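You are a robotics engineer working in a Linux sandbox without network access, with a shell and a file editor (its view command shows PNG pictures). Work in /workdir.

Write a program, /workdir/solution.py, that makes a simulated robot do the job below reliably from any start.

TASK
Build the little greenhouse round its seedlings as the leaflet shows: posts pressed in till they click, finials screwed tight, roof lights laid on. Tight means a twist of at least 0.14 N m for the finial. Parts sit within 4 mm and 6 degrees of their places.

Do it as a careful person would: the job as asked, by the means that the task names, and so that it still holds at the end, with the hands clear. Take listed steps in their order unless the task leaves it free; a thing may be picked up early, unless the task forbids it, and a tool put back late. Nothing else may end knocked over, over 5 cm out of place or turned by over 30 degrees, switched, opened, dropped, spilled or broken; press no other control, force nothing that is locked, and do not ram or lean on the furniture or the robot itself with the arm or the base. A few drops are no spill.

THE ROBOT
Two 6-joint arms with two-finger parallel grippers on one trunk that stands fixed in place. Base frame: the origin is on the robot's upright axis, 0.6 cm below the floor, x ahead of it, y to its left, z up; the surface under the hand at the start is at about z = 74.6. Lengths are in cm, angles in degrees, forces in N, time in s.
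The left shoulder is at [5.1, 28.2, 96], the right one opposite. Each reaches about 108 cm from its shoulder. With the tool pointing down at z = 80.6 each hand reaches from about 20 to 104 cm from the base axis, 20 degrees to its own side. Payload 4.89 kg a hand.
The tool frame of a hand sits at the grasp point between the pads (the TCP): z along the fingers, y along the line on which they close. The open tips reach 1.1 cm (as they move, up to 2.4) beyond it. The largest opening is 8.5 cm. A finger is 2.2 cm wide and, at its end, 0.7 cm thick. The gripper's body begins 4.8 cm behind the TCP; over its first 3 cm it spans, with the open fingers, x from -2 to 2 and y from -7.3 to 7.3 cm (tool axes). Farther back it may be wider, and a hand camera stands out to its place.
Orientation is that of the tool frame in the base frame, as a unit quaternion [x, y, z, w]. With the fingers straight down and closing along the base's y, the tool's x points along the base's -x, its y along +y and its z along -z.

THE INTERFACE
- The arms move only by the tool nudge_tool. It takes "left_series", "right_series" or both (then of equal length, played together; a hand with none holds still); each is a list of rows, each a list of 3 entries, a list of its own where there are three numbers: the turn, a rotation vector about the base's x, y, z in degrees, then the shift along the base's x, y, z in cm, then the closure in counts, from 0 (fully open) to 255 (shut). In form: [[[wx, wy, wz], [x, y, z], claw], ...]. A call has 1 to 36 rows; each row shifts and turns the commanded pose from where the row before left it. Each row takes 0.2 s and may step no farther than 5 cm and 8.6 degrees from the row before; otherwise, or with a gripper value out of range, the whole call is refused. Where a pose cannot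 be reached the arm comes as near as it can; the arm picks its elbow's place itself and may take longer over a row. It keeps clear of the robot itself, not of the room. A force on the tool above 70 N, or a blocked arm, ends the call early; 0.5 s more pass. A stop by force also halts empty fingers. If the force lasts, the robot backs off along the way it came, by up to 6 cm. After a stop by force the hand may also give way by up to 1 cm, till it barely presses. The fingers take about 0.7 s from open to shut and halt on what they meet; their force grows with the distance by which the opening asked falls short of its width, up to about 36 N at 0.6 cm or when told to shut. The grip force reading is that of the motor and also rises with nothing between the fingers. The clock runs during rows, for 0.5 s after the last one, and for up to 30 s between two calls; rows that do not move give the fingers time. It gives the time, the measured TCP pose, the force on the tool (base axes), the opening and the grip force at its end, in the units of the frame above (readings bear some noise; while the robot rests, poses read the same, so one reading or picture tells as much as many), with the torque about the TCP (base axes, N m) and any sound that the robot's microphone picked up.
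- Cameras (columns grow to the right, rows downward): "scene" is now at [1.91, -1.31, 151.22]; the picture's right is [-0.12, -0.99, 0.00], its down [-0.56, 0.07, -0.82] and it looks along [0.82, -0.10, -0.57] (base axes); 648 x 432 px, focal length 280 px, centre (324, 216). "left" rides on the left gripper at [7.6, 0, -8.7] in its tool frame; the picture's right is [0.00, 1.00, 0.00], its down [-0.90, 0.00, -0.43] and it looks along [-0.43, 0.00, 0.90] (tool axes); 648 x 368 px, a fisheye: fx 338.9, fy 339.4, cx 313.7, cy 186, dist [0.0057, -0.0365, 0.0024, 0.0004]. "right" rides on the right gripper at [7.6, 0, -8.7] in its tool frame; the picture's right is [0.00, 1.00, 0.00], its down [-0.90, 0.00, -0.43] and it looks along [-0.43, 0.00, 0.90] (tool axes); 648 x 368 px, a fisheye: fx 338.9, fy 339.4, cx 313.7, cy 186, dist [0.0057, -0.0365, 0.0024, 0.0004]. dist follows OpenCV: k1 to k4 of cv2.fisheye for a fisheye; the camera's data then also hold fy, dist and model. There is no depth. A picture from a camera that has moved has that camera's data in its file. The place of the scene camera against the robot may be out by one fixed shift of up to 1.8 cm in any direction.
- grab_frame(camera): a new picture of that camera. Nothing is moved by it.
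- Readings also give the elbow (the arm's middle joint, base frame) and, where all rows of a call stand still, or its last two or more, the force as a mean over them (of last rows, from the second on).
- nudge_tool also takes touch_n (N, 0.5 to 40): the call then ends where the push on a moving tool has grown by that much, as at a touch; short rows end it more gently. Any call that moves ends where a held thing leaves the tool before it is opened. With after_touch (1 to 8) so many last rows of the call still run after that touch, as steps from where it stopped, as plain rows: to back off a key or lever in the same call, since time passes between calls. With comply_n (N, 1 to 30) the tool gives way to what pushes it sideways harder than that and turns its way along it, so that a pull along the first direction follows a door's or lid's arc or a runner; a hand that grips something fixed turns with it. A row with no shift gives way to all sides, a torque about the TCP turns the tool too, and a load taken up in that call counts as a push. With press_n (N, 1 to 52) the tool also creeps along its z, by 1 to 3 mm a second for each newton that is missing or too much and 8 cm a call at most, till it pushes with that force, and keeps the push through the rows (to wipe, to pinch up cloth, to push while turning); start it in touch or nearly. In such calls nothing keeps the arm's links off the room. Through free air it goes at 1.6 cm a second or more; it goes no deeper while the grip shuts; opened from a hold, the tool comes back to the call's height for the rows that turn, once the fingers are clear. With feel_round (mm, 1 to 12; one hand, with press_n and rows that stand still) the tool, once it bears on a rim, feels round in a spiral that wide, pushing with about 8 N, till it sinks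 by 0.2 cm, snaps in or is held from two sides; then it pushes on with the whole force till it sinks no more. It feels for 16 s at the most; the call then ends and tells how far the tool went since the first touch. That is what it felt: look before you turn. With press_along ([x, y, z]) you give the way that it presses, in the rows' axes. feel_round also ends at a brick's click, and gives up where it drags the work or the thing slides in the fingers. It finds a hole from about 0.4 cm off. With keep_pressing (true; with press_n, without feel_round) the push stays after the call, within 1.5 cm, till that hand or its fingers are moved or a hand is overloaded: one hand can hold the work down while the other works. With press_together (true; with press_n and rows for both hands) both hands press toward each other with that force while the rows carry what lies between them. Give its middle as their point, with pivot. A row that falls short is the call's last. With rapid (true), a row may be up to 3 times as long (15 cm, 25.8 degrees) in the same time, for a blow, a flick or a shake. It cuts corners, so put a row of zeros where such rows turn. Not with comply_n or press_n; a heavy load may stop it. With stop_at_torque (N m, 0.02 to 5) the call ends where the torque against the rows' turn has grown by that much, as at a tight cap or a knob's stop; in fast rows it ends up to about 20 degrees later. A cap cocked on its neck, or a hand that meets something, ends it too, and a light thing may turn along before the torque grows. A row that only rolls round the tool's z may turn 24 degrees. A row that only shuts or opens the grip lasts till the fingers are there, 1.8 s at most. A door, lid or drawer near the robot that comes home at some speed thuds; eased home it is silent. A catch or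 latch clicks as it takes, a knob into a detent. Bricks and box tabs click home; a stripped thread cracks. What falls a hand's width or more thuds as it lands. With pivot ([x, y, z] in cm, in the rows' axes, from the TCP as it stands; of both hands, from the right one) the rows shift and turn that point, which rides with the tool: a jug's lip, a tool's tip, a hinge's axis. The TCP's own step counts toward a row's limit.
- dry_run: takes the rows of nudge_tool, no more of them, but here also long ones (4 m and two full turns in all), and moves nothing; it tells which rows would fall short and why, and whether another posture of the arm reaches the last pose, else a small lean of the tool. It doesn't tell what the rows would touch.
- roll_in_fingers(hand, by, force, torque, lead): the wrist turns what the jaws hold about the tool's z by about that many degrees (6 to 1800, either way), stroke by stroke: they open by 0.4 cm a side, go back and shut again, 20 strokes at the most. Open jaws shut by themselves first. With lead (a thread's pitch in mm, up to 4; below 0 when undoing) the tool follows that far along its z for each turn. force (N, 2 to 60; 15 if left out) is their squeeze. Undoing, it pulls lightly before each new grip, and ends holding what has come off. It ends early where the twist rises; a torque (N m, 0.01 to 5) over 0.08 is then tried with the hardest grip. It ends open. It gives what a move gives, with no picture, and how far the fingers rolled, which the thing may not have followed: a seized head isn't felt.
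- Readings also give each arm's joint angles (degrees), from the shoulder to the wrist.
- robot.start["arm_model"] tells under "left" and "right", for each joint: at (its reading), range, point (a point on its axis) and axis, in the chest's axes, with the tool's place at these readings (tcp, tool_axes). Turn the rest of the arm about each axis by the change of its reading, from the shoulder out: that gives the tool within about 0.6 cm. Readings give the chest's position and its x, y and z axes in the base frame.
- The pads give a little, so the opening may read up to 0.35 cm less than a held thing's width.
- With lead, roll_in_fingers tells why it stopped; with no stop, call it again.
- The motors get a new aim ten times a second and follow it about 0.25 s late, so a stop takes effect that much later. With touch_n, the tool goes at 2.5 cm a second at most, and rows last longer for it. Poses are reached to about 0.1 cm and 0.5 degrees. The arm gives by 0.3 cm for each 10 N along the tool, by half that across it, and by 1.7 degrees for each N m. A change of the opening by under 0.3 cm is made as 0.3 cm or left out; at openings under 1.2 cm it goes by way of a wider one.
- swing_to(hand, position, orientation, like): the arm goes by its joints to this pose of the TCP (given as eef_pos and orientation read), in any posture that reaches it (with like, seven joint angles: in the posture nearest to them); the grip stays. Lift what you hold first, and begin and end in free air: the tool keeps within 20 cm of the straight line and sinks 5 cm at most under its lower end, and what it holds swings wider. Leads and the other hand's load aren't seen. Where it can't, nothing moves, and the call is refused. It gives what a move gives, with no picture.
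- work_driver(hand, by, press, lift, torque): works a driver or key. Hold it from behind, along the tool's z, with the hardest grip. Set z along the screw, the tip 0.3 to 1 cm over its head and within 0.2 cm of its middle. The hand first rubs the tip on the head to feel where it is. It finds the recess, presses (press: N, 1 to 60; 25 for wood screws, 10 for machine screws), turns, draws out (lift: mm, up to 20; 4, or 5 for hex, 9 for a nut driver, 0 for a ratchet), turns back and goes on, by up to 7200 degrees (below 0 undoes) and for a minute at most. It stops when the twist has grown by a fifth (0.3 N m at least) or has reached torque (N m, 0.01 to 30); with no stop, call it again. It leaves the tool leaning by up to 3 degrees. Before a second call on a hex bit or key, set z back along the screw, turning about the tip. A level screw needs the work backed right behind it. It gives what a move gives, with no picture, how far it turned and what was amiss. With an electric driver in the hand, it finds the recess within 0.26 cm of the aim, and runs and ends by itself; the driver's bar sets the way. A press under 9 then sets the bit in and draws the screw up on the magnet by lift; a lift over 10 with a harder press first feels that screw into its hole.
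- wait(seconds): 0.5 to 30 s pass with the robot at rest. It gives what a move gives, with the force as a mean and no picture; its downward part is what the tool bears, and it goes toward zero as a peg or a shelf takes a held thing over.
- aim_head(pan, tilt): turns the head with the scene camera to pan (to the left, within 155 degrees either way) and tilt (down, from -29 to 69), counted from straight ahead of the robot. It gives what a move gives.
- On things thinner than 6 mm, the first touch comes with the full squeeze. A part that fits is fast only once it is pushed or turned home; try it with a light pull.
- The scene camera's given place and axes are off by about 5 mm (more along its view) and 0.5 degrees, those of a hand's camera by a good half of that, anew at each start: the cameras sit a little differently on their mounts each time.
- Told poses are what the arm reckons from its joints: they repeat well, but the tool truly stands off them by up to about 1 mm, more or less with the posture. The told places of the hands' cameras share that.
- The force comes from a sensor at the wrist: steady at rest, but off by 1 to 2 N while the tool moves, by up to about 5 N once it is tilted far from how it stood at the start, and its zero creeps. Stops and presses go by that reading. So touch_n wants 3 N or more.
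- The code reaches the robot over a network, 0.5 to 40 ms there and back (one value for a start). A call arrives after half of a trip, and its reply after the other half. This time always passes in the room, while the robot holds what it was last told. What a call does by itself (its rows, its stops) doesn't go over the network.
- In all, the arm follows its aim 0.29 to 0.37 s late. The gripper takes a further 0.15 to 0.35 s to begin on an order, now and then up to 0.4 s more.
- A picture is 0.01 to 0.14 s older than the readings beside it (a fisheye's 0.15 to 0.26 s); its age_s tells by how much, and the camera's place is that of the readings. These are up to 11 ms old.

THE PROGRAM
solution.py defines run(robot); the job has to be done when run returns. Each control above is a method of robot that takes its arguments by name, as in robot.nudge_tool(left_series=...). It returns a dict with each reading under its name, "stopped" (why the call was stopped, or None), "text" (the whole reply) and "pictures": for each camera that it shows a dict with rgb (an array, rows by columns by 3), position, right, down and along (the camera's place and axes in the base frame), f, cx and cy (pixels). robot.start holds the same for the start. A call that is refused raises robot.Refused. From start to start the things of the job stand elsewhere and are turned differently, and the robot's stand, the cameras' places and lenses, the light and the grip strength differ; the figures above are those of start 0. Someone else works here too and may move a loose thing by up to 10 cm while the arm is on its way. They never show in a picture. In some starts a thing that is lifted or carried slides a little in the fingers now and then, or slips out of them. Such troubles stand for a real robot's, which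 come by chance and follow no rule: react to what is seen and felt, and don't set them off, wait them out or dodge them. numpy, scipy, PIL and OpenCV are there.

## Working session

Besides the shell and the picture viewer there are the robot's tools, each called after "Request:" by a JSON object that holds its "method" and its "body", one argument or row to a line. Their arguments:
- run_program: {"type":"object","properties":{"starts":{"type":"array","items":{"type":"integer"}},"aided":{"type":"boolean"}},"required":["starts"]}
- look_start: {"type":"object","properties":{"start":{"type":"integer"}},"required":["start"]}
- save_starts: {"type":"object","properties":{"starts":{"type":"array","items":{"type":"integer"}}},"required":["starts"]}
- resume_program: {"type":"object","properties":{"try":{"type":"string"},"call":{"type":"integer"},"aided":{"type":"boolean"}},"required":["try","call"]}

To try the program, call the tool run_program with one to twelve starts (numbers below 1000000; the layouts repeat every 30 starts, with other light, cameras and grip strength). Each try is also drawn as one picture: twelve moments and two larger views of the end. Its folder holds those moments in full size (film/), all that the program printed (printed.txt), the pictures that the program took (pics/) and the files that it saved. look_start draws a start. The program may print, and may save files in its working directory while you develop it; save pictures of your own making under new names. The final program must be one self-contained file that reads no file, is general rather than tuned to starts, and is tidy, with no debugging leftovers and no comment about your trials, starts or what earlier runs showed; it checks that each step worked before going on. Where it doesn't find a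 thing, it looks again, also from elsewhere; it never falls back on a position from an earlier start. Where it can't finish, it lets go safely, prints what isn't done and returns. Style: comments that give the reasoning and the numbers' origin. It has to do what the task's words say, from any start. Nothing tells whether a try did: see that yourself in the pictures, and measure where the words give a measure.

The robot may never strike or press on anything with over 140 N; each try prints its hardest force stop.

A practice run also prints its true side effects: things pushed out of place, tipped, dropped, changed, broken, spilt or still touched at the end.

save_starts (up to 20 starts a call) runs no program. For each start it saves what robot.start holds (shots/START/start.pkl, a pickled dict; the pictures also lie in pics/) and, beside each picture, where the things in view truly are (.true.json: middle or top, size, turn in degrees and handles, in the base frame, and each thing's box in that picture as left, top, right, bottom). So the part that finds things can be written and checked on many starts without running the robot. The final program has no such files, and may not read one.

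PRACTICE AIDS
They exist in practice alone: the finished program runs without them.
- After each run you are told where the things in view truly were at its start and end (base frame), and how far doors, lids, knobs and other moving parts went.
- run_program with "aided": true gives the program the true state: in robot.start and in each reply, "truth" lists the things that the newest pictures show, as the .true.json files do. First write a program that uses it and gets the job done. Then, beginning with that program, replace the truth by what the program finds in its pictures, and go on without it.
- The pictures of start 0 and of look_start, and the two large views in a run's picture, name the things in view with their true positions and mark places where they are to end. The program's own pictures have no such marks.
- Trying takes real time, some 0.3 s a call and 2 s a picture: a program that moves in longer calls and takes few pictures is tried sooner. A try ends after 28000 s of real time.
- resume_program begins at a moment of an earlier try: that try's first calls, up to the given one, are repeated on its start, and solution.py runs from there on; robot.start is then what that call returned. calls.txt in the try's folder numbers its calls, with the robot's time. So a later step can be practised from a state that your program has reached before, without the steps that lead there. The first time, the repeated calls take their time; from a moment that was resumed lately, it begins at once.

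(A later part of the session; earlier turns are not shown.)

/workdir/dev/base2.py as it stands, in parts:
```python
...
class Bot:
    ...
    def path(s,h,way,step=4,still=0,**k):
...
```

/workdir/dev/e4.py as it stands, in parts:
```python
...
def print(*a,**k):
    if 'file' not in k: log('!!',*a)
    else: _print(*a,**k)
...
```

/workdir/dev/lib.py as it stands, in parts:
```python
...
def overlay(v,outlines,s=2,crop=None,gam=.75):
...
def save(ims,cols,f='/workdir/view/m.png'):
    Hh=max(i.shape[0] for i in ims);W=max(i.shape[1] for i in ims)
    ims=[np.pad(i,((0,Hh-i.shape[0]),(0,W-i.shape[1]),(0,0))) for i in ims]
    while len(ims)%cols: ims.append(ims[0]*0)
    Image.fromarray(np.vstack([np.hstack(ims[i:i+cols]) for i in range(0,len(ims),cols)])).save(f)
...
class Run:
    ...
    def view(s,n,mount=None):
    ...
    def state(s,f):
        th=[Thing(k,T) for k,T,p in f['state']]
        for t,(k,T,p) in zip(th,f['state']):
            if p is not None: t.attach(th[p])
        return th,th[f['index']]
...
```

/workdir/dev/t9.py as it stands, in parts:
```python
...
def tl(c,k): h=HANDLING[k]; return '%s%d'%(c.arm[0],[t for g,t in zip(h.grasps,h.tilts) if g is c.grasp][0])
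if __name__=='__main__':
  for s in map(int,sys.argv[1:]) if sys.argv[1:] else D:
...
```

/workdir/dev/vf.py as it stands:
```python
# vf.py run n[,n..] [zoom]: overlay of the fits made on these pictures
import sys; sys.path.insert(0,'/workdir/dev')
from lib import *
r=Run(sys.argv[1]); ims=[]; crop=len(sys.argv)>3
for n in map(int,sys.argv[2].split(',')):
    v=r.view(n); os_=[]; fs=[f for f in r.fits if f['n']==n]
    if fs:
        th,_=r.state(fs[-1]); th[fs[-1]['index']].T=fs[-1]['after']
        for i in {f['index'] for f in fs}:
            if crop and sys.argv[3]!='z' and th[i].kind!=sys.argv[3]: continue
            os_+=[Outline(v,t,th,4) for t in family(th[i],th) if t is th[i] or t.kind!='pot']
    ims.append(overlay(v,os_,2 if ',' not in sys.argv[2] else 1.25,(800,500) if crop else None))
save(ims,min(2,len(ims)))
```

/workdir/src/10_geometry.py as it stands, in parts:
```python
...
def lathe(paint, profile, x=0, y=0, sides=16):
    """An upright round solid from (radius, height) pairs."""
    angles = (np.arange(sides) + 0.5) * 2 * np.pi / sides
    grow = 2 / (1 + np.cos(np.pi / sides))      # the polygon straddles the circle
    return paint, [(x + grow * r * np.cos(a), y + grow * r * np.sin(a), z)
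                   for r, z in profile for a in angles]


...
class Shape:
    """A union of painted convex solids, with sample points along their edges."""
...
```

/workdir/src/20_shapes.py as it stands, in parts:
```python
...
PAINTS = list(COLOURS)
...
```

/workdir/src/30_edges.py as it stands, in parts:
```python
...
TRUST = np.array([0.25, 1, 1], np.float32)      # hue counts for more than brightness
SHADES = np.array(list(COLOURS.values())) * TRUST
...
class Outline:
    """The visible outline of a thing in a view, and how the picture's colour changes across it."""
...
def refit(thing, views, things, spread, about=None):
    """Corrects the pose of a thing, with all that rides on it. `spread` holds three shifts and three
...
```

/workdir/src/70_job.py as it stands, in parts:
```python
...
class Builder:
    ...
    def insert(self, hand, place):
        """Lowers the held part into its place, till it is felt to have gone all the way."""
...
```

View /workdir/runs/014_start2/film.png

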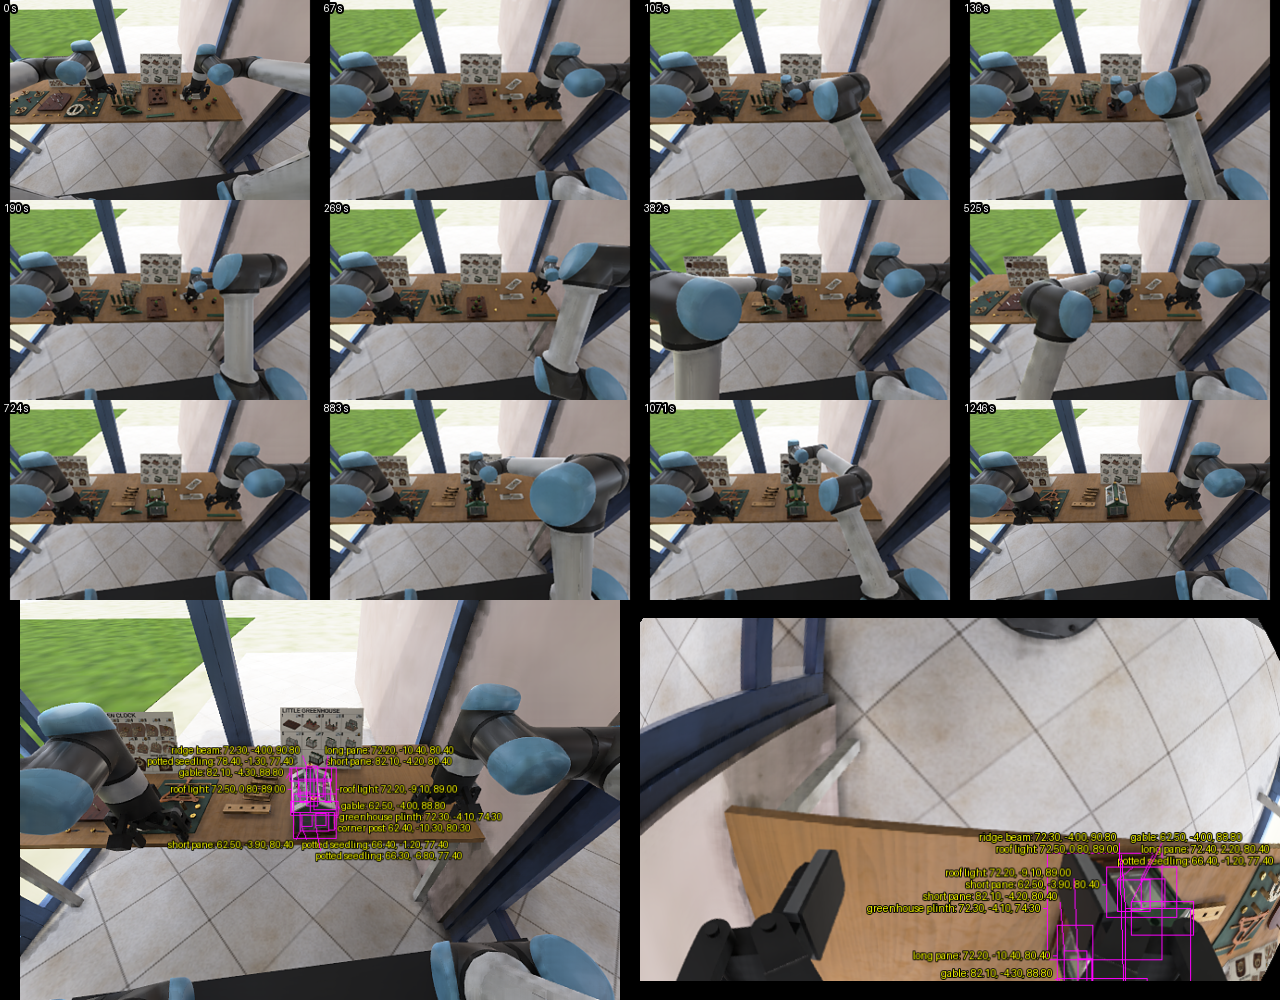

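```bash
cd /workdir && awk '/checkpoint 379/,/checkpoint 421/' runs/014_start16/log.txt | cut -c1-260
```

```text
## checkpoint 379 w
>> install finial [-9.8  0.  18.1]|0
>> grasp finial[57.59 26.79 74.21] left tilt 0 cost 2.6
380 nudge l 13 [-24.2   -0.69 -24.62] 147  t 632.2 p [57.55, 26.8, 84.92] F [0.6, -0.8, -0.3] T [0.13, 0.07, 0.02] w 3.6
381 look left
   fit 381 finial  [ 0.14  0.02  0.    0.    0.   -0.01] +- [0.03 0.01 0.   0.   0.   0.75] share 0.67/0.51 of 39
   fit 381 finial  [ 0.15  0.02  0.    0.    0.   -0.04] +- [0.03 0.01 0.   0.   0.   2.99] share 0.62/0.42 of 39
382 nudge l 2 [ 0.18  0.01 -3.48] 147  t 633.3 p [57.72, 26.8, 81.45] F [0.5, -0.5, 0.2] T [0.08, 0.07, 0.02] w 3.6
383 look left
   fit 383 finial  [-0.    0.01  0.    0.    0.   -0.  ] +- [0.02 0.01 0.   0.   0.   0.75] share 0.67/0.50 of 36
   fit 383 finial  [-0.    0.01  0.    0.    0.   -0.03] +- [0.02 0.01 0.   0.   0.   2.99] share 0.67/0.48 of 36
384 nudge l 2 [ 0.01  0.03 -0.01] 147  t 634.5 p [57.73, 26.79, 81.44] F [0.1, -0.5, 0.4] T [0.09, 0.03, 0.02] w 3.6
385 nudge l 12 [-0.    0.04 -4.5 ] 147 {'touch_n': 4} t 637.6 p [57.77, 26.87, 76.87] F [0.2, -0.4, -0.4] T [0.07, 0.04, 0.04] w 3.6
386 nudge l 1 [0. 0. 0.] 255  t 638.9 p [57.77, 26.86, 76.87] F [0.4, -0.7, -0.3] T [0.09, 0.06, 0.03] w 2.16
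387 nudge l 4 [0.  0.  4.5] 255  t 640.4 p [57.76, 26.85, 81.36] F [-0.4, -0.7, -1.4] T [0.11, -0.05, 0.0] w 2.16
>> insert  [-9.8  0.  18.1]|0
388 nudge l 20 [ 24.03 -24.09  17.61] 255  t 645.2 p [81.77, 2.76, 98.98] F [-0.3, 0.0, -1.1] T [0.0, -0.05, 0.02] w 2.13
389 look left
   fit 389 finial held [ 0.07 -0.    0.03  0.01 -0.36  0.  ] +- [0.04 0.01 0.05 0.15 0.68 0.15] share 0.72/0.65 of 26
   fit 389 finial held [-0.06  0.    0.17  0.15 -1.19  0.  ] +- [0.11 0.02 0.14 0.52 0.86 0.6 ] share 0.80/0.76 of 26
   fit 389 plinth  [ 0.09 -0.15 -0.03  0.    0.    0.13] +- [0.01 0.01 0.02 0.   0.   0.07] share 0.80/0.73 of 316
390 nudge l 3 [ 0.18  0.03 -2.41] 255  t 646.6 p [81.94, 2.77, 96.53] F [0.5, -0.7, -0.6] T [0.11, 0.07, 0.03] w 2.13
391 look left
   fit 391 finial held [ 0.04 -0.02  0.03  0.02 -0.23  0.  ] +- [0.05 0.01 0.05 0.15 0.7  0.15] share 0.67/0.60 of 28
   fit 391 finial held [-0.33 -0.01  0.39  0.28 -1.1   0.01] +- [0.11 0.01 0.15 0.48 0.93 0.6 ] share 0.85/0.79 of 29
   fit 391 plinth  [-0.05  0.01  0.01  0.    0.   -0.08] +- [0.01 0.01 0.02 0.   0.   0.07] share 0.76/0.68 of 294
392 nudge l 1 [-0.05  0.34  0.23] 255  t 647.6 p [81.92, 3.15, 96.77] F [0.3, -0.5, -0.2] T [0.06, 0.03, 0.01] w 2.13
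393 nudge l 7 [-0.03 -0.04 -1.01] 255 {'touch_n': 4} t 649.7 p [81.89, 3.12, 95.87] F [0.7, -0.9, 0.6] T [0.13, 0.09, 0.04] w 2.13
394 nudge l 7 [ 0.   -0.01 -0.91] 255 {'touch_n': 4} t 651.0 p [81.89, 3.12, 95.87] F [0.9, -1.0, 0.3] T [0.15, 0.11, 0.03] w 2.13 stopped in row 4 (left hand): TOUCH
height 0.41089696720582936
395 nudge l 5 [ 0.   -0.01 -1.21] 255 {'touch_n': 10} t 652.4 p [81.89, 3.1, 95.86] F [0.2, -0.6, 1.1] T [0.11, 0.03, 0.03] w 2.13 stopped in row 4 (left hand): TOUCH
height 0.40200214927754985
396 roll_ l 0   {'by': 1800, 'force': 20, 'torque': 0.2, 'lead': 1} t 672.8 p [81.92, 3.13, 95.58] F [0.2, -0.8, 0.0] T [0.13, 0.03, 0.03] w 0.0 heard: thud, thud, thud, thud fingers rolled: 90.0 strokes: 2 stopped: the grip shut on nothing
>> let_go  plinth[80.53 12.57 74.3 ]
397 nudge l 1 [0. 0. 0.] 225  t 674.3 p [81.92, 3.13, 95.57] F [0.4, -0.6, -0.5] T [0.1, 0.06, 0.02] w 0.99
398 nudge l 4 [0.  0.  4.5] 225  t 675.8 p [81.92, 3.13, 100.09] F [0.7, -1.5, -0.5] T [0.23, 0.09, 0.01] w 0.99
399 nudge l 9 [-0.32 14.73 11.29] 0  t 679.3 p [81.63, 17.91, 111.42] F [0.4, -0.8, -0.8] T [0.12, 0.04, 0.02] w 8.52
400 look left
   fit 400 plinth  [-0.1   0.06 -0.07  0.    0.   -0.15] +- [0.01 0.01 0.02 0.   0.   0.06] share 0.78/0.71 of 580
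inspect finial
   fit 400 finial  [ 0.    0.   -0.01 -0.    0.01  0.  ] +- [0.05 0.05 0.14 0.5  1.   0.3 ] share 0.03/0.33 of 33
   fit 400 finial  [ 0.08  0.06 -0.59 -0.19  0.08  0.  ] +- [0.17 0.1  0.29 1.88 2.71 1.2 ] share 0.45/0.27 of 28
## checkpoint 400 w
>> install finial [ 9.8  0.  18.1]|0
>> grasp finial[68.99 -6.19 74.21] left tilt 0 cost 1.7
401 nudge l 14 [-12.64 -24.1  -26.48] 147  t 683.8 p [69.02, -6.19, 84.86] F [0.6, -0.4, 0.3] T [0.08, 0.08, 0.02] w 3.63
402 look left
   fit 402 finial  [ 0.12  0.05  0.    0.    0.   -0.01] +- [0.02 0.02 0.   0.   0.   0.75] share 0.67/0.63 of 39
   fit 402 finial  [ 0.19 -0.02  0.    0.    0.    0.09] +- [0.03 0.02 0.   0.   0.   3.  ] share 0.55/0.52 of 39
403 nudge l 2 [ 0.09  0.06 -3.42] 147  t 685.0 p [69.09, -6.17, 81.48] F [0.4, -0.7, 0.2] T [0.1, 0.06, 0.03] w 3.63
404 look left
   fit 404 finial  [ 0.16 -0.13  0.    0.    0.    0.01] +- [0.03 0.02 0.   0.   0.   0.75] share 0.54/0.53 of 36
   fit 404 finial  [ 0.17 -0.13  0.    0.    0.    0.11] +- [0.03 0.02 0.   0.   0.   3.  ] share 0.54/0.51 of 36
405 nudge l 2 [ 0.19 -0.09 -0.04] 147  t 686.1 p [69.33, -6.27, 81.39] F [-0.2, -0.6, -0.3] T [0.09, -0.02, 0.02] w 3.63
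406 nudge l 12 [-0.05  0.01 -4.45] 147 {'touch_n': 4} t 689.2 p [69.33, -6.21, 77.0] F [0.7, -0.4, 0.5] T [0.07, 0.1, 0.04] w 3.63
407 nudge l 1 [0. 0. 0.] 255  t 690.5 p [69.33, -6.21, 77.01] F [0.4, -0.4, 0.8] T [0.08, 0.04, 0.04] w 2.19
408 nudge l 4 [0.  0.  4.5] 255  t 692.0 p [69.32, -6.19, 81.44] F [0.4, -0.4, -0.8] T [0.07, 0.06, 0.01] w 2.19
>> insert  [ 9.8  0.  18.1]|0
409 nudge l 19 [ 9.8  28.33 17.59] 255  t 696.6 p [79.1, 22.07, 99.04] F [0.5, -0.3, -0.5] T [0.04, 0.07, 0.01] w 2.19
410 look left
   fit 410 finial held [ 0.06  0.03  0.05 -0.01 -0.02  0.  ] +- [0.04 0.01 0.05 0.15 0.69 0.15] share 0.68/0.58 of 34
   fit 410 finial held [-0.23  0.03  0.36  0.12 -1.03  0.01] +- [0.11 0.01 0.15 0.48 1.04 0.6 ] share 0.84/0.83 of 33
   fit 410 plinth  [ 0.14 -0.04  0.04  0.    0.   -0.12] +- [0.01 0.01 0.02 0.   0.   0.07] share 0.78/0.76 of 399
411 nudge l 3 [ 0.01  0.42 -2.02] 255  t 698.1 p [79.09, 22.51, 97.04] F [1.1, -0.7, -0.1] T [0.11, 0.14, 0.02] w 2.19
412 look left
   fit 412 finial held [ 0.02  0.01  0.06  0.01 -0.61  0.  ] +- [0.04 0.01 0.05 0.15 0.7  0.15] share 0.76/0.76 of 31
   fit 412 plinth  [ 0.01 -0.02  0.02  0.    0.   -0.03] +- [0.01 0.01 0.02 0.   0.   0.08] share 0.83/0.83 of 338
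413 nudge l 1 [ 0.09 -0.24 -0.5 ] 255  t 699.2 p [79.21, 22.25, 96.61] F [0.5, -0.7, 0.0] T [0.11, 0.06, 0.03] w 2.19
414 nudge l 8 [-0.03  0.02 -1.07] 255 {'touch_n': 4} t 701.7 p [79.18, 22.26, 95.76] F [0.8, -0.9, 0.5] T [0.12, 0.02, 0.04] w 2.19 stopped in row 8 (left hand): TOUCH
height 0.5247252199612831
415 nudge l 5 [ 0.    0.01 -1.32] 255 {'touch_n': 10} t 703.1 p [79.18, 22.19, 95.75] F [-0.4, -1.3, 1.5] T [0.06, -0.06, 0.01] w 2.19 stopped in row 4 (left hand): TOUCH
height 0.514806178235574
416 roll_ l 0   {'by': 1800, 'force': 20, 'torque': 0.2, 'lead': 1} t 767.7 p [79.26, 22.16, 95.87] F [0.2, -0.7, 0.1] T [0.13, 0.03, 0.02] w 3.36 fingers rolled: 970.0 strokes: 6
417 roll_ l 0   {'by': 1800, 'force': 20, 'torque': 0.2, 'lead': 1} t 830.7 p [79.17, 22.17, 95.69] F [0.9, -0.6, -0.2] T [0.09, 0.12, 0.03] w 3.24 fingers rolled: 900.0 strokes: 6
418 roll_ l 0   {'by': 1800, 'force': 20, 'torque': 0.2, 'lead': 1} t 866.6 p [79.2, 22.17, 95.69] F [0.0, -1.9, -0.3] T [0.29, 0.0, 0.03] w 3.24 fingers rolled: 303.0 strokes: 4 stopped: the twist at the wrist rose to the torque asked for
>> let_go  plinth[80.52 12.62 74.28]
419 nudge l 4 [0.  0.  4.5] 158  t 868.1 p [79.17, 22.19, 100.22] F [0.2, -1.5, -0.6] T [0.23, 0.03, 0.02] w 3.24
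420 nudge l 9 [ 1.23 15.13 11.1 ] 0  t 871.4 p [80.42, 37.28, 111.34] F [0.8, -1.4, -0.2] T [0.21, 0.1, 0.02] w 8.52
421 look left
   fit 421 plinth  [-0.11  0.11 -0.03  0.    0.    0.42] +- [0.02 0.01 0.02 0.   0.   0.05] share 0.82/0.81 of 748
inspect finial
   fit 421 finial  [-0.02 -0.02  0.12 -0.02 -0.46 -0.  ] +- [0.04 0.02 0.08 0.48 0.88 0.3 ] share 0.90/0.93 of 42
## checkpoint 421 w
```

```bash
cd /workdir && awk '/checkpoint 444/,0' runs/014_start16/log.txt | sed -e 's/+- \[[^]]*\]//' -e 's/  */ /g' | grep -av '^[0-9]* look' | cut -c1-190 | head -70
```

```text
## checkpoint 444 w
>> install roof light [-0. -4.08 14.74]|180
>> set_aside roof light[105.99 -16.41 74.21] 
>> grasp roof light[105.99 -16.41 74.21] right tilt 40 cost 7.6
445 nudge r 14 [ 28.14 -13.41 -21.49] 169 t 919.8 p [105.15, -16.56, 86.31] F [-0.7, 0.4, 4.5] T [-0.11, 0.31, -0.06] w 2.88
 fit 446 roof light [ 0.03 -0.08 0. 0. 0. -0.1 ] share 0.75/0.73 of 166
447 nudge r 3 [ 0.1 -0.1 -3.51] 169 t 921.2 p [105.29, -16.65, 82.81] F [-0.7, 0.5, 4.9] T [-0.14, 0.35, -0.06] w 2.88
 fit 448 roof light [ 0.01 0.02 0. 0. 0. -0.04] share 0.78/0.66 of 182
449 nudge r 2 [-0.04 0.01 -0.01] 169 t 922.4 p [105.29, -16.65, 82.81] F [-1.1, 0.4, 4.6] T [-0.12, 0.27, -0.06] w 2.88
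450 nudge r 12 [-0.04 0.01 -4.51] 169 {'touch_n': 4} t 925.5 p [105.31, -16.65, 78.29] F [-0.9, 0.6, 5.2] T [-0.15, 0.34, -0.07] w 2.88
451 nudge r 1 [0. 0. 0.] 255 t 926.8 p [105.29, -16.65, 78.27] F [-0.3, 0.6, 5.6] T [-0.14, 0.43, -0.06] w 1.47
452 nudge r 4 [0. 0. 4.5] 255 t 928.3 p [105.28, -16.65, 82.75] F [-0.3, 0.5, 3.6] T [-0.13, 0.32, -0.08] w 1.47
>> put_down [ 86.25 -12.5 74.21]|-145
453 nudge r 15 [-19.65 3.7 -1.48] 255 t 932.0 p [85.52, -12.96, 81.21] F [-0.9, 0.9, 2.6] T [-0.27, 0.13, -0.11] w 1.47
454 nudge r 1 [ 0.11 0.01 -0.44] 255 t 932.9 p [85.65, -12.94, 80.83] F [-0.7, 1.0, 3.6] T [-0.33, 0.22, -0.1] w 1.47
455 nudge r 5 [-0.02 -0.01 -2.06] 255 {'touch_n': 4} t 934.6 p [85.64, -12.92, 78.73] F [-0.8, 1.2, 3.4] T [-0.33, 0.2, -0.11] w 1.47
456 nudge r 7 [-0.01 -0.03 -0.96] 255 {'touch_n': 4} t 936.6 p [85.66, -12.91, 78.26] F [-0.7, 1.2, 4.5] T [-0.34, 0.16, -0.12] w 1.47 stopped in row 7 (right hand): TOUCH
>> let_go 
457 nudge r 1 [0. 0. 0.] 181 t 937.9 p [85.66, -12.91, 78.26] F [-0.7, 1.2, 4.2] T [-0.35, 0.22, -0.13] w 2.43
458 nudge r 4 [0. 0. 4.5] 181 t 939.4 p [85.68, -12.92, 82.75] F [-0.5, 1.2, 2.9] T [-0.29, 0.15, -0.13] w 2.43
>> grasp roof light[ 86.25 -12.5 74.21] right tilt 50 cost 8.7
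459 nudge r 11 [-0.43 0.87 3.38] 169 t 942.7 p [85.23, -12.07, 86.14] F [-0.1, -0.2, 5.4] T [0.3, 0.51, 0.0] w 2.85
 fit 460 roof light [-0.05 -0.04 0. 0. 0. 0.32] share 0.86/0.75 of 174
461 nudge r 3 [ 0.04 0.09 -3.51] 169 t 944.1 p [85.34, -11.99, 82.65] F [0.2, -0.4, 6.4] T [0.35, 0.62, 0.01] w 2.85
 fit 462 roof light [-0.03 0.05 0. 0. 0. -0.36] share 0.88/0.72 of 214
463 nudge r 2 [-0.01 -0.01 -0.02] 169 t 945.2 p [85.31, -11.98, 82.63] F [-0.3, -0.7, 6.2] T [0.38, 0.55, 0.06] w 2.85
464 nudge r 12 [ 0.02 -0.02 -4.5 ] 169 {'touch_n': 4} t 948.4 p [85.33, -12.0, 78.15] F [-0.2, -0.9, 6.3] T [0.41, 0.57, 0.09] w 2.85
465 nudge r 1 [0. 0. 0.] 255 t 949.6 p [85.33, -12.0, 78.14] F [0.0, -0.7, 6.5] T [0.39, 0.6, 0.06] w 1.47
466 nudge r 4 [0. 0. 4.5] 255 t 951.1 p [85.36, -11.99, 82.67] F [0.1, -0.3, 5.2] T [0.33, 0.55, -0.01] w 1.47
>> insert [-0. -4.08 14.74]|-0
467 nudge r 18 [ 1.3 24.69 14.24] 255 t 955.8 p [86.61, 12.72, 96.94] F [-0.6, 1.6, 0.7] T [-0.28, -0.04, -0.06] w 1.47
 fit 468 roof light held [ 0.02 -0.02 0.06 -0.08 0.61 -0.07] share 0.64/0.58 of 177
 fit 468 roof light held [ 0.03 -0.04 0.06 -0.46 0.56 -0.25] share 0.66/0.53 of 179
 fit 468 plinth [ 0.01 -0.27 -0.04 0. 0. 0.15] share 0.49/0.36 of 301
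 fit 468 plinth [ 0.02 -0.28 -0.06 0. 0. 0.16] share 0.47/0.34 of 301
469 nudge r 3 [-0.32 -0.05 -2.33] 255 t 957.3 p [86.34, 12.69, 94.54] F [0.0, 1.0, 0.8] T [-0.22, 0.03, 0.0] w 1.47
 fit 470 roof light held [ 0.02 -0.02 0.03 -0.12 0.72 -0.02] share 0.63/0.48 of 181
 fit 470 roof light held [ 0.02 -0.03 0.03 -0.58 0.69 -0.23] share 0.65/0.49 of 182
 fit 470 plinth [-0.03 0.01 0.01 0. 0. 1.28] share 0.39/0.26 of 249
 fit 470 plinth [-0.65 0.2 0.25 0. 0. 0.1 ] share 0.42/0.10 of 243
!! the plinth is not where it was; trying again
471 wait r 0 {'seconds': 0.5} t 958.7 p [86.34, 12.69, 94.53] F [0.0, 1.4, 0.9] T [-0.28, 0.02, -0.01] w 1.47
>> put_down [ 86.33 -12.45 74.21]|35 
472 nudge r 19 [ -1.03 -24.66 -13.37] 255 t 963.5 p [85.3, -12.0, 81.22] F [0.1, -0.1, 6.0] T [0.36, 0.64, 0.0] w 1.47
473 nudge r 1 [ 0.01 0.03 -0.56] 255 t 964.4 p [85.3, -11.91, 80.59] F [0.2, -0.8, 6.6] T [0.44, 0.7, 0.06] w 1.47
474 nudge r 4 [ 0.01 -0.06 -1.93] 255 {'touch_n': 4} t 965.9 p [85.32, -11.99, 78.71] F [0.0, -0.4, 6.5] T [0.4, 0.67, 0.03] w 1.47
475 nudge r 7 [-0.01 0.02 -1.05] 255 {'touch_n': 4} t 967.9 p [85.35, -11.98, 78.16] F [0.2, -0.1, 7.0] T [0.41, 0.54, -0.02] w 1.47 stopped in row 7 (right hand): TOUCH
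>> let_go 
476 nudge r 1 [0. 0. 0.] 181 t 969.2 p [85.35, -11.98, 78.17] F [-0.3, -0.3, 6.4] T [0.37, 0.58, 0.04] w 2.43
477 nudge r 4 [0. 0. 4.5] 181 t 970.7 p [85.29, -12.02, 82.62] F [0.1, 0.0, 6.0] T [0.32, 0.57, -0.04] w 2.43
>> find_again plinth[80.6 12.41 74.19]
478 nudge r 16 [-13.42 24.43 24.66] 0 t 974.8 p [71.82, 12.42, 107.29] F [0.0, 0.3, 1.2] T [-0.04, 0.02, 0.0] w 8.52
480 nudge r 7 [-8.95 7.99 -0.01] 0 t 977.0 p [62.93, 20.41, 107.32] F [-0.5, -0.2, 1.4] T [0.03, -0.04, 0.01] w 8.52
482 nudge r 9 [ 13.09 -16. -0.93] 0 t 979.5 p [76.05, 4.4, 106.35] F [-0.3, 1.1, 2.1] T [-0.16, 0.03, -0.04] w 8.52
 fit 479 plinth [ 0.03 0.24 0. 0. 0. -0.01] share 0.64/0.61 of 1958
 fit 479 plinth [ 0.03 0.24 0. 0. 0. -0.02] share 0.64/0.61 of 1958
>> install roof light [-0. -4.08 14.74]|180
>> grasp roof light[ 86.33 -12.45 74.21] right tilt 50 cost 8.7
484 nudge r 11 [ 9.28 -16.4 -20.22] 169 t 984.4 p [85.26, -11.97, 86.11] F [0.3, -0.6, 6.5] T [0.39, 0.63, 0.05] w 2.88
 fit 485 roof light [-0.05 0.06 0. 0. 0. 0.25] share 0.85/0.72 of 175
486 nudge r 2 [-0.02 -0.01 -3.48] 169 t 985.6 p [85.28, -11.96, 82.58] F [0.3, -0.5, 6.8] T [0.39, 0.67, 0.03] w 2.88
 fit 487 roof light [-0.01 -0.05 0. 0. 0. -0.07] share 0.85/0.65 of 214
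488 nudge r 2 [-0.02 -0.07 0.05] 169 t 986.8 p [85.3, -12.06, 82.71] F [0.4, -0.7, 6.8] T [0.4, 0.68, 0.04] w 2.88
489 nudge r 12 [-0.04 0.03 -4.58] 169 {'touch_n': 4} t 989.9 p [85.31, -12.05, 78.13] F [0.2, -0.5, 6.7] T [0.39, 0.65, 0.04] w 2.88
490 nudge r 1 [0. 0. 0.] 255 t 991.2 p [85.31, -12.05, 78.12] F [-0.2, -0.4, 6.5] T [0.33, 0.61, 0.04] w 1.47
491 nudge r 4 [0. 0. 4.5] 255 t 992.6 p [85.31, -12.08, 82.59] F [0.1, -0.3, 5.5] T [0.34, 0.58, 0.0] w 1.47
>> insert [-0. -4.08 14.74]|-0
492 nudge r 18 [ 1.39 24.87 14.24] 255 t 997.3 p [86.68, 12.8, 96.82] F [-0.5, 1.5, 1.1] T [-0.3, -0.03, -0.05] w 1.47
 fit 493 roof light held [ 0.19 -0.02 0.17 -0.23 0.06 0.15] share 0.62/0.52 of 185
 fit 493 roof light held [ 0.14 -0.05 0.28 -0.92 0.27 0.06] share 0.66/0.47 of 186
```

```bash
cd /workdir && python dev/vf.py 014_start16 468,470,479,421
```

```text
(no output)
```

View /workdir/view/m.png

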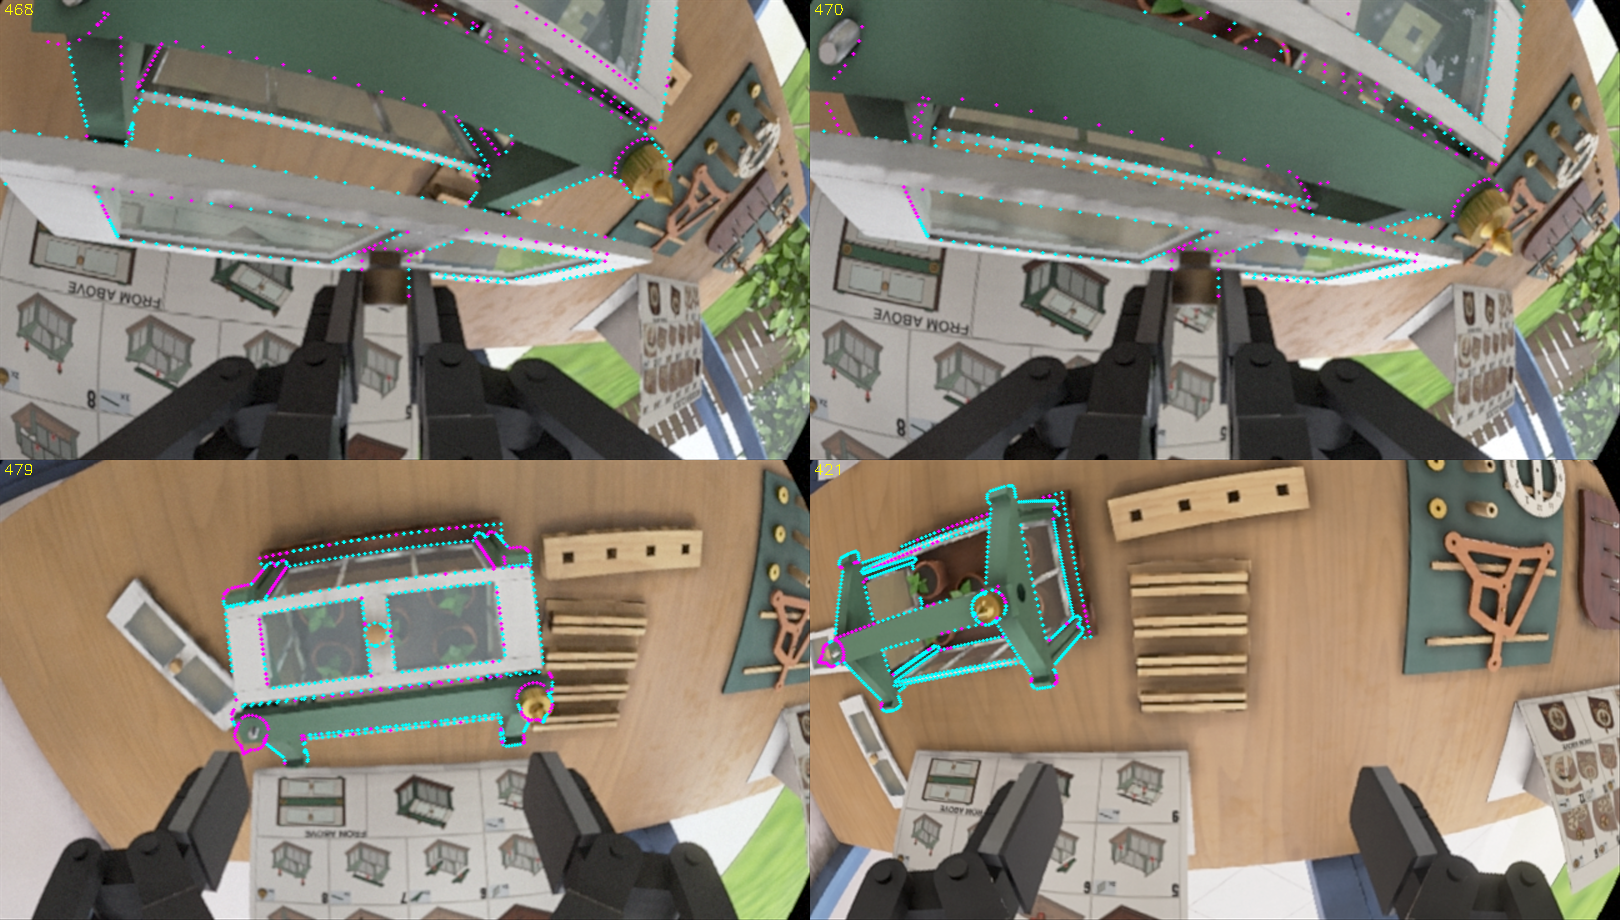

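```bash
cd /workdir && grep -a -B4 -A3 'slipped' runs/014_start16/log.txt | sed -e 's/+- \[[^]]*\]//' -e 's/  */ /g' | cut -c1-220; for s in 2 10 13 16; do echo == $s; grep -a -A1 '^inspect' runs/014_start$s/log.txt | grep -a fit | sed -e 's/+- \[[^]]*\]//' -e 's/  */ /g' -e 's/ fit //' -e 's/share//' -e 's/\[ /[/' | paste - - ; done
```

```text
564 nudge r 2 [0.03 0.01 0. ] 169 t 1113.0 p [85.03, -11.98, 82.65] F [0.3, -0.3, 6.8] T [0.38, 0.68, 0.02] w 2.85
565 nudge r 12 [ 0.02 0.03 -4.52] 169 {'touch_n': 4} t 1116.0 p [85.08, -11.92, 78.09] F [-0.1, 0.3, 6.4] T [0.29, 0.6, -0.02] w 2.85
566 nudge r 1 [0. 0. 0.] 255 t 1117.3 p [85.08, -11.92, 78.09] F [-0.4, 0.0, 6.1] T [0.33, 0.52, 0.03] w 1.47
567 nudge r 4 [0. 0. 4.5] 255 t 1118.6 p [85.07, -11.93, 82.56] F [-0.1, -0.5, 5.8] T [0.34, 0.54, 0.04] w 0.0 stopped in row 4 (right hand): the held thing left the tool; the commanded pose is now the measured one
!! the roof light has slipped out; trying again
568 wait r 0 {'seconds': 0.5} t 1119.6 p [85.08, -11.93, 82.59] F [0.1, -0.2, 5.5] T [0.31, 0.53, 0.0] w 0.0
>> let_go 
569 nudge r 1 [0. 0. 0.] 225 t 1121.1 p [85.08, -11.93, 82.58] F [0.2, -0.3, 5.6] T [0.32, 0.55, 0.01] w 0.99
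== 2
89 pot [0.03 0.02 0.2 -0.03 0.71 -0.01]  0.69/0.63 of 71	108 pot [0.03 0.03 0.26 -0.23 0.26 0.01]  0.75/0.68 of 73
127 pot [0.02 -0.01 -0.09 -0.05 0.6 -0. ]  0.78/0.77 of 69	147 pot [0.05 0. 0.13 -0.23 0.86 -0.01]  0.65/0.72 of 69
166 pot [0.05 0.03 0.28 -0.32 1.43 -0. ]  0.57/0.61 of 75	200 post [0.07 0.02 -0.01 -0.07 -0.01 0.07]  0.88/0.72 of 99
220 post [0.02 -0.02 0.15 -0.18 -0.06 -0.06]  0.80/0.65 of 92	240 post [0.01 -0. -0.03 0.04 -0.04 0.04]  0.90/0.93 of 77
260 post [0.01 -0.01 0.05 0.07 -0.24 -0. ]  0.78/0.67 of 97	312 long pane [-0.01 -0. -0.04 0.4 0.21 0.02]  0.86/0.78 of 102
339 long pane [-0.01 0.02 0.01 0.61 0.1 0.06]  0.86/0.65 of 103	384 short pane [0. 0. -0.02 0.07 0.08 -0.02]  0.88/0.77 of 116
411 short pane [0.02 -0.06 -0.03 -0.16 -0.22 -0.19]  0.93/0.85 of 112	431 gable [0.05 -0.09 -0.06 0.04 -0.22 0.18]  0.71/0.70 of 144
457 gable [0.03 0.03 0.12 -0.43 -0.69 0.17]  0.81/0.66 of 168	478 beam [-0.03 0.03 -0.01 -0.01 0.45 0.13]  0.80/0.88 of 51
500 finial [-0. 0.02 0.08 -0.08 -0.02 -0. ]  0.89/0.92 of 40	521 finial [-0.01 0.01 0. -0.05 -0.29 0. ]  0.79/0.88 of 41
541 roof light [-0. 0.04 0. 0.65 -0.24 -0.09]  0.85/0.75 of 185	563 roof light [-0.02 0.24 -0.22 -0.52 0.34 0.06]  0.99/0.98 of 226
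== 10
90 pot [0.01 0. 0.13 0.03 0.94 -0. ]  0.60/0.60 of 74	111 pot [0.02 -0.02 0.19 0.17 0.99 -0.01]  0.70/0.69 of 75
134 pot [0.02 -0.04 0.29 0.25 1.51 -0.01]  0.65/0.64 of 77	153 pot [-0.01 -0.11 0.13 0.62 0.19 -0. ]  0.57/0.61 of 74
175 pot [0.02 -0.03 0.22 0.15 1.52 -0. ]  0.63/0.63 of 77	196 post [0.01 0.02 0.03 -0.05 0.24 -0.02]  0.73/0.56 of 90
220 post [-0.02 0.01 0.02 0.25 0.25 -0. ]  0.93/0.91 of 78	240 post [-0.01 0.01 -0. 0.14 0.13 0. ]  0.97/0.92 of 80
263 post [-0.03 0. 0.1 0.15 0.29 -0.01]  0.92/0.91 of 74	304 long pane [0. -0.03 0.05 -0.29 0.03 -0.03]  0.97/0.97 of 119
333 long pane [-0.01 0.05 0.01 0.58 -0.2 0. ]  1.00/1.00 of 109	373 short pane [-0. -0. 0.01 -0.14 -0.25 -0. ]  0.85/0.83 of 107
398 short pane [-0. -0.03 -0.04 -0.42 -0.34 0.04]  0.89/0.70 of 93	418 gable [-0.06 -0.02 0.06 0.33 -0.23 -0.08]  0.92/0.89 of 123
440 gable [0.02 0.01 0.01 0.06 -0.5 -0.19]  0.94/0.89 of 120	460 beam [-0.01 -0.03 0.03 0.04 1.09 -0.07]  0.83/0.78 of 61
483 finial [0.02 -0.03 0.13 -0.07 0.23 0. ]  0.77/0.80 of 41	507 finial [-0.01 -0.04 0.13 0.11 -0.5 0. ]  0.82/0.82 of 41
529 roof light [0. 0.02 0.1 0.59 0.49 0.3 ]  0.79/0.75 of 313	548 roof light [0.02 0.05 0.08 0.29 -0.51 0.16]  0.84/0.83 of 254
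== 13
59 pot [0.04 -0.02 0.11 0.29 1.15 0.01]  0.60/0.63 of 72	78 pot [0.02 -0.05 0.28 0.41 1.05 0.01]  0.71/0.67 of 74
97 pot [-0.03 -0.04 0.27 0.38 -0.77 -0. ]  0.61/0.56 of 74	116 pot [-0.06 -0.02 0.2 0.37 -0.9 0.01]  0.62/0.63 of 73
135 pot [-0.05 -0.06 0.45 0.71 -0.43 0. ]  0.59/0.49 of 75	156 post [-0. -0.01 0.02 0.15 0.16 -0.08]  0.67/0.61 of 103
177 post [0.01 -0.04 0.22 0.19 0.02 -0.02]  0.91/0.79 of 95	198 post [-0.01 -0. -0.02 0.59 -0.06 0. ]  0.96/0.97 of 66
218 post [-0.01 -0.02 -0.13 0.31 -0. 0.01]  0.87/0.77 of 66	261 long pane [0.02 -0. -0.06 -0.48 -0.27 0.06]  0.75/0.50 of 84
289 long pane [-0. 0.01 0.02 -0.11 -0.3 -0.1 ]  0.59/0.53 of 99	
== 16
41 pot [-0.01 -0.02 -0.05 0.05 -0.37 -0. ]  0.83/0.82 of 73	63 pot [0.01 -0.01 -0.16 0.08 -0.19 0. ]  0.80/0.79 of 73
83 pot [-0.02 -0.02 0.2 0.16 -0.24 -0. ]  0.64/0.62 of 75	104 pot [0.01 0. 0.11 0.08 0.55 0. ]  0.77/0.79 of 68
124 pot [-0.01 0. -0.08 0.02 -0.2 -0. ]  0.73/0.75 of 73	144 post [-0.01 0. 0.01 0. 0.01 0.01]  0.77/0.65 of 112
164 post [-0. -0.02 0.02 -0.05 0.19 -0.06]  0.84/0.65 of 87	187 post [-0.01 0. 0.02 -0.08 0.21 0.03]  0.76/0.69 of 89
215 post [-0.02 0.02 0.12 0.09 0.5 -0.01]  0.85/0.71 of 86	240 long pane [0. -0. -0. -0.01 0.1 0.06]  0.95/0.89 of 104
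264 long pane [0. 0. -0. -0.07 0.09 0.11]  0.93/0.88 of 101	290 short pane [0.01 0.01 -0.05 -0.42 0.07 0.05]  0.75/0.59 of 99
317 short pane [0.02 0.01 -0.02 -0.59 -0.18 0.09]  0.80/0.55 of 99	339 gable [-0.05 0.01 0.02 0.19 0.25 -0.05]  0.85/0.72 of 112
360 gable [-0.08 0.04 -0.04 -0.03 -0.28 -0.17]  0.93/0.93 of 118	379 beam [0.08 0.01 -0.13 -0.04 -0.14 0.08]  0.72/0.67 of 76
400 finial [0. 0. -0.01 -0. 0.01 0. ]  0.03/0.33 of 33	421 finial [-0.02 -0.02 0.12 -0.02 -0.46 -0. ]  0.90/0.93 of 42
444 roof light [0.01 0.03 -0.02 -0. -0.07 0.05]  0.79/0.79 of 261	
```

```bash
cd /workdir && cat > dev/t10.py <<'E'
import sys; sys.path.insert(0,'/workdir/dev')
from lib import *
ims=[]
for name,ns in (('014_start16',(383,391,404,412)),('014_start2',None),('014_start10',None)):
    r=Run(name)
    fs=[f for f in r.fits if f['state'][f['index']][0]=='finial']
    if ns is None: ns=sorted({f['n'] for f in fs}); ns=ns[1:5:2]
    for n in ns:
        f=[f for f in fs if f['n']==n][0]; th,t=r.state(f); t.T=f['after']; v=r.view(n)
        ims.append(overlay(v,[Outline(v,t,th,4)],crop=(400,400)))
save(ims,4)
E
python dev/t10.py
```

```text
(no output)
```

View /workdir/view/m.png

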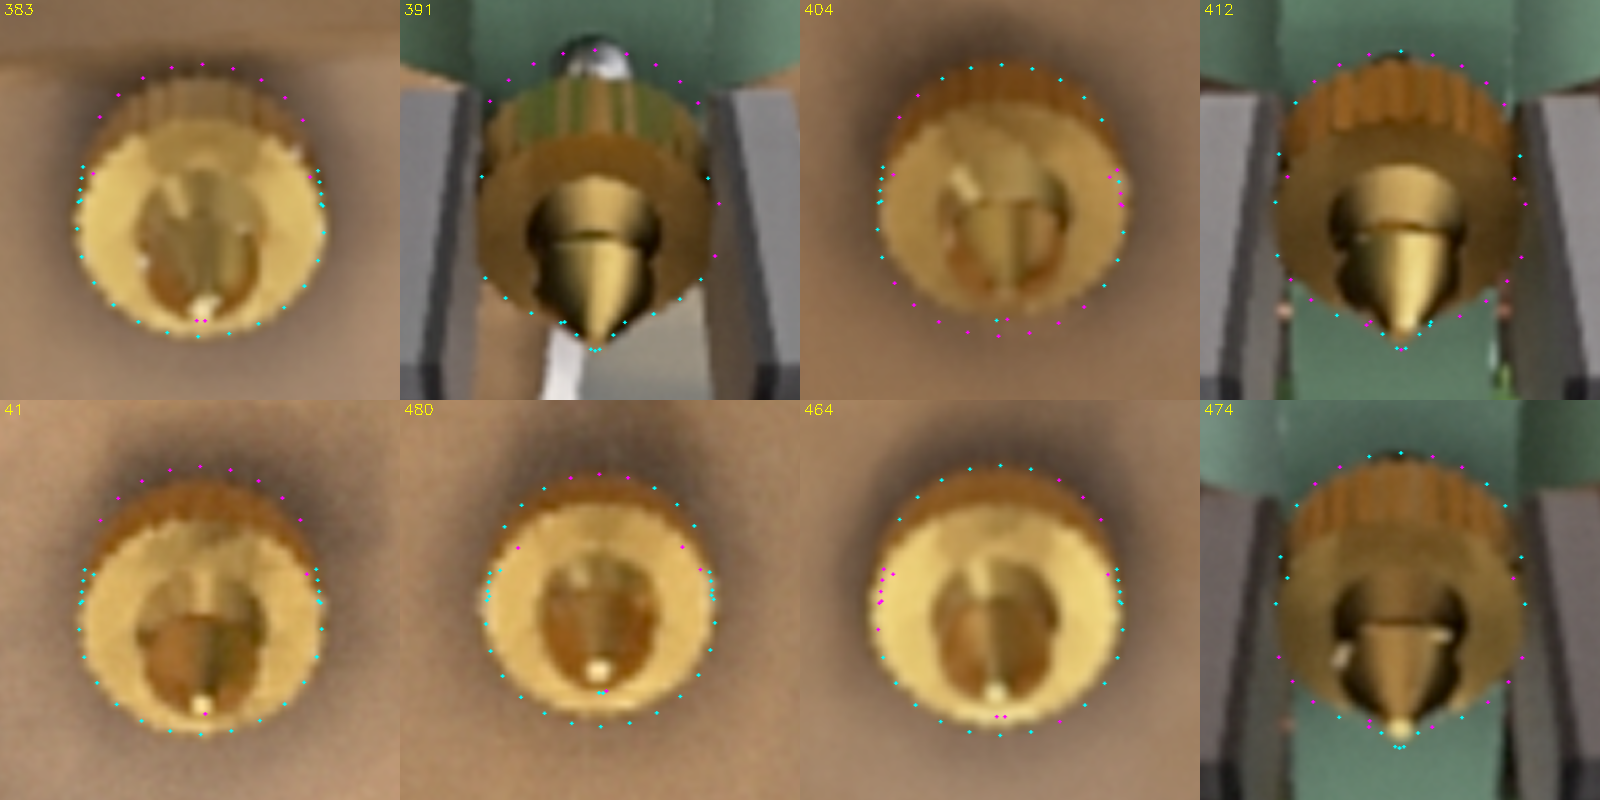

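```bash
cd /workdir && cat > dev/t10.py <<'E'
import sys; sys.path.insert(0,'/workdir/dev')
from lib import *
import lib
data=[]
for name in ('014_start16','014_start2','014_start10','013_start4'):
    r=Run(name)
    fs=[f for f in r.fits if f['state'][f['index']][0]=='finial' and len(f['ns'])==1]
    for n in sorted({f['n'] for f in fs})[:14]:
        f=[f for f in fs if f['n']==n][0]; th,t=r.state(f); data.append((r.view(n),th,t,f,t.T))
def trial(r,h,ball,tip,brass=None,show=False):
    sh=Shape(lathe('brass',[(r,0),(r,h)],sides=40),lathe('brass',[(.35,h),(ball,h+.3),(ball,h+.65),(.07,tip)],sides=12))
    if brass is not None: SHADES[PAINTS.index('brass')]=np.array(brass)*TRUST
    out={0:[],1:[],2:[]}; ims=[]; wide=[]
    for v,th,t,f,T in data:
        t.T=T; t.shape=sh; k=1 if f['about'] is not None else 2 if t.parent else 0
        if k==1:
            wide.append(refit(t,[v],th,4*np.array(f['spread']),f['about']).change[[0,2]]); t.T=T
        g=refit(t,[v],th,f['spread'],f['about']); out[k].append((g.share,g.change[0],g.change[2]))
        if show and len(ims)<18: ims.append(overlay(v,[Outline(v,t,th,4)],crop=(260,260)))
    print(r,h,ball,tip,brass,*[np.mean(out[k],0) for k in out],'held x sd',np.std(out[1],0)[1].round(3),'wide',np.mean(wide,0),np.std(wide,0))
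    if show: save(ims,6)
if __name__=='__main__':
    for r,h in ((1.1,1.2),(1.1,1.0),(1.07,1.0),(1.04,1.0),(1.07,.9),(1.07,1.1)): trial(r,h,.55,2.6)
    for b in ((4.8,.2,.75),(4.7,.25,.8),(4.6,.3,.7)): trial(1.07,1.0,.55,2.6,b)
E
python dev/t10.py
```

```text
Traceback (most recent call last):
  File "/workdir/dev/t10.py", line 7, in <module>
    fs=[f for f in r.fits if f['state'][f['index']][0]=='finial' and len(f['ns'])==1]
                                                                         ~^^^^^^
KeyError: 'ns'
```

```bash
cd /workdir && sed -i "s/len(f\['ns'\])==1/len(f.get('ns',[0]))==1/" dev/t10.py && python dev/t10.py
```

```text
1.1 1.2 0.55 2.6 None [0.736 0.063 0.   ] [ 0.708 -0.032  0.038] [ 0.748 -0.003  0.064] held x sd 0.045 wide [-0.284  0.377] [0.13  0.133]
1.1 1.0 0.55 2.6 None [0.778 0.124 0.   ] [ 0.842 -0.065  0.014] [ 0.755 -0.005  0.136] held x sd 0.051 wide [-0.194  0.192] [0.136 0.106]
1.07 1.0 0.55 2.6 None [0.767 0.129 0.   ] [ 0.804 -0.058 -0.001] [ 0.75  -0.006  0.139] held x sd 0.057 wide [-0.075  0.053] [0.129 0.099]
1.04 1.0 0.55 2.6 None [0.753 0.131 0.   ] [ 0.749 -0.036 -0.014] [ 0.732 -0.004  0.137] held x sd 0.057 wide [ 0.048 -0.095] [0.123 0.099]
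1.07 0.9 0.55 2.6 None [0.776 0.147 0.   ] [ 0.75  -0.06  -0.015] [ 0.747 -0.005  0.167] held x sd 0.06 wide [ 0.012 -0.076] [0.122 0.094]
1.07 1.1 0.55 2.6 None [0.759 0.104 0.   ] [ 0.807 -0.043  0.017] [ 0.738 -0.003  0.095] held x sd 0.058 wide [-0.161  0.18 ] [0.136 0.105]
1.07 1.0 0.55 2.6 (4.8, 0.2, 0.75) [0.772 0.13  0.   ] [ 0.794 -0.057 -0.002] [ 0.714 -0.008  0.161] held x sd 0.055 wide [-0.068  0.047] [0.128 0.092]
1.07 1.0 0.55 2.6 (4.7, 0.25, 0.8) [0.761 0.129 0.   ] [ 0.782 -0.057 -0.003] [ 0.709 -0.009  0.159] held x sd 0.055 wide [-0.063  0.046] [0.13  0.089]
1.07 1.0 0.55 2.6 (4.6, 0.3, 0.7) [0.791 0.13  0.   ] [ 0.799 -0.055 -0.004] [ 0.704 -0.009  0.16 ] held x sd 0.055 wide [-0.053  0.033] [0.128 0.089]
```

```bash
cd /workdir && python - <<'E'
import sys; sys.path.insert(0,'dev')
from t10 import *
trial(1.08,1.0,.55,2.6,show=True)
E
```

```text
1.08 1.0 0.55 2.6 None [0.776 0.126 0.   ] [ 0.815 -0.065  0.005] [ 0.752 -0.006  0.138] held x sd 0.057 wide [-0.115  0.101] [0.131 0.1  ]
```

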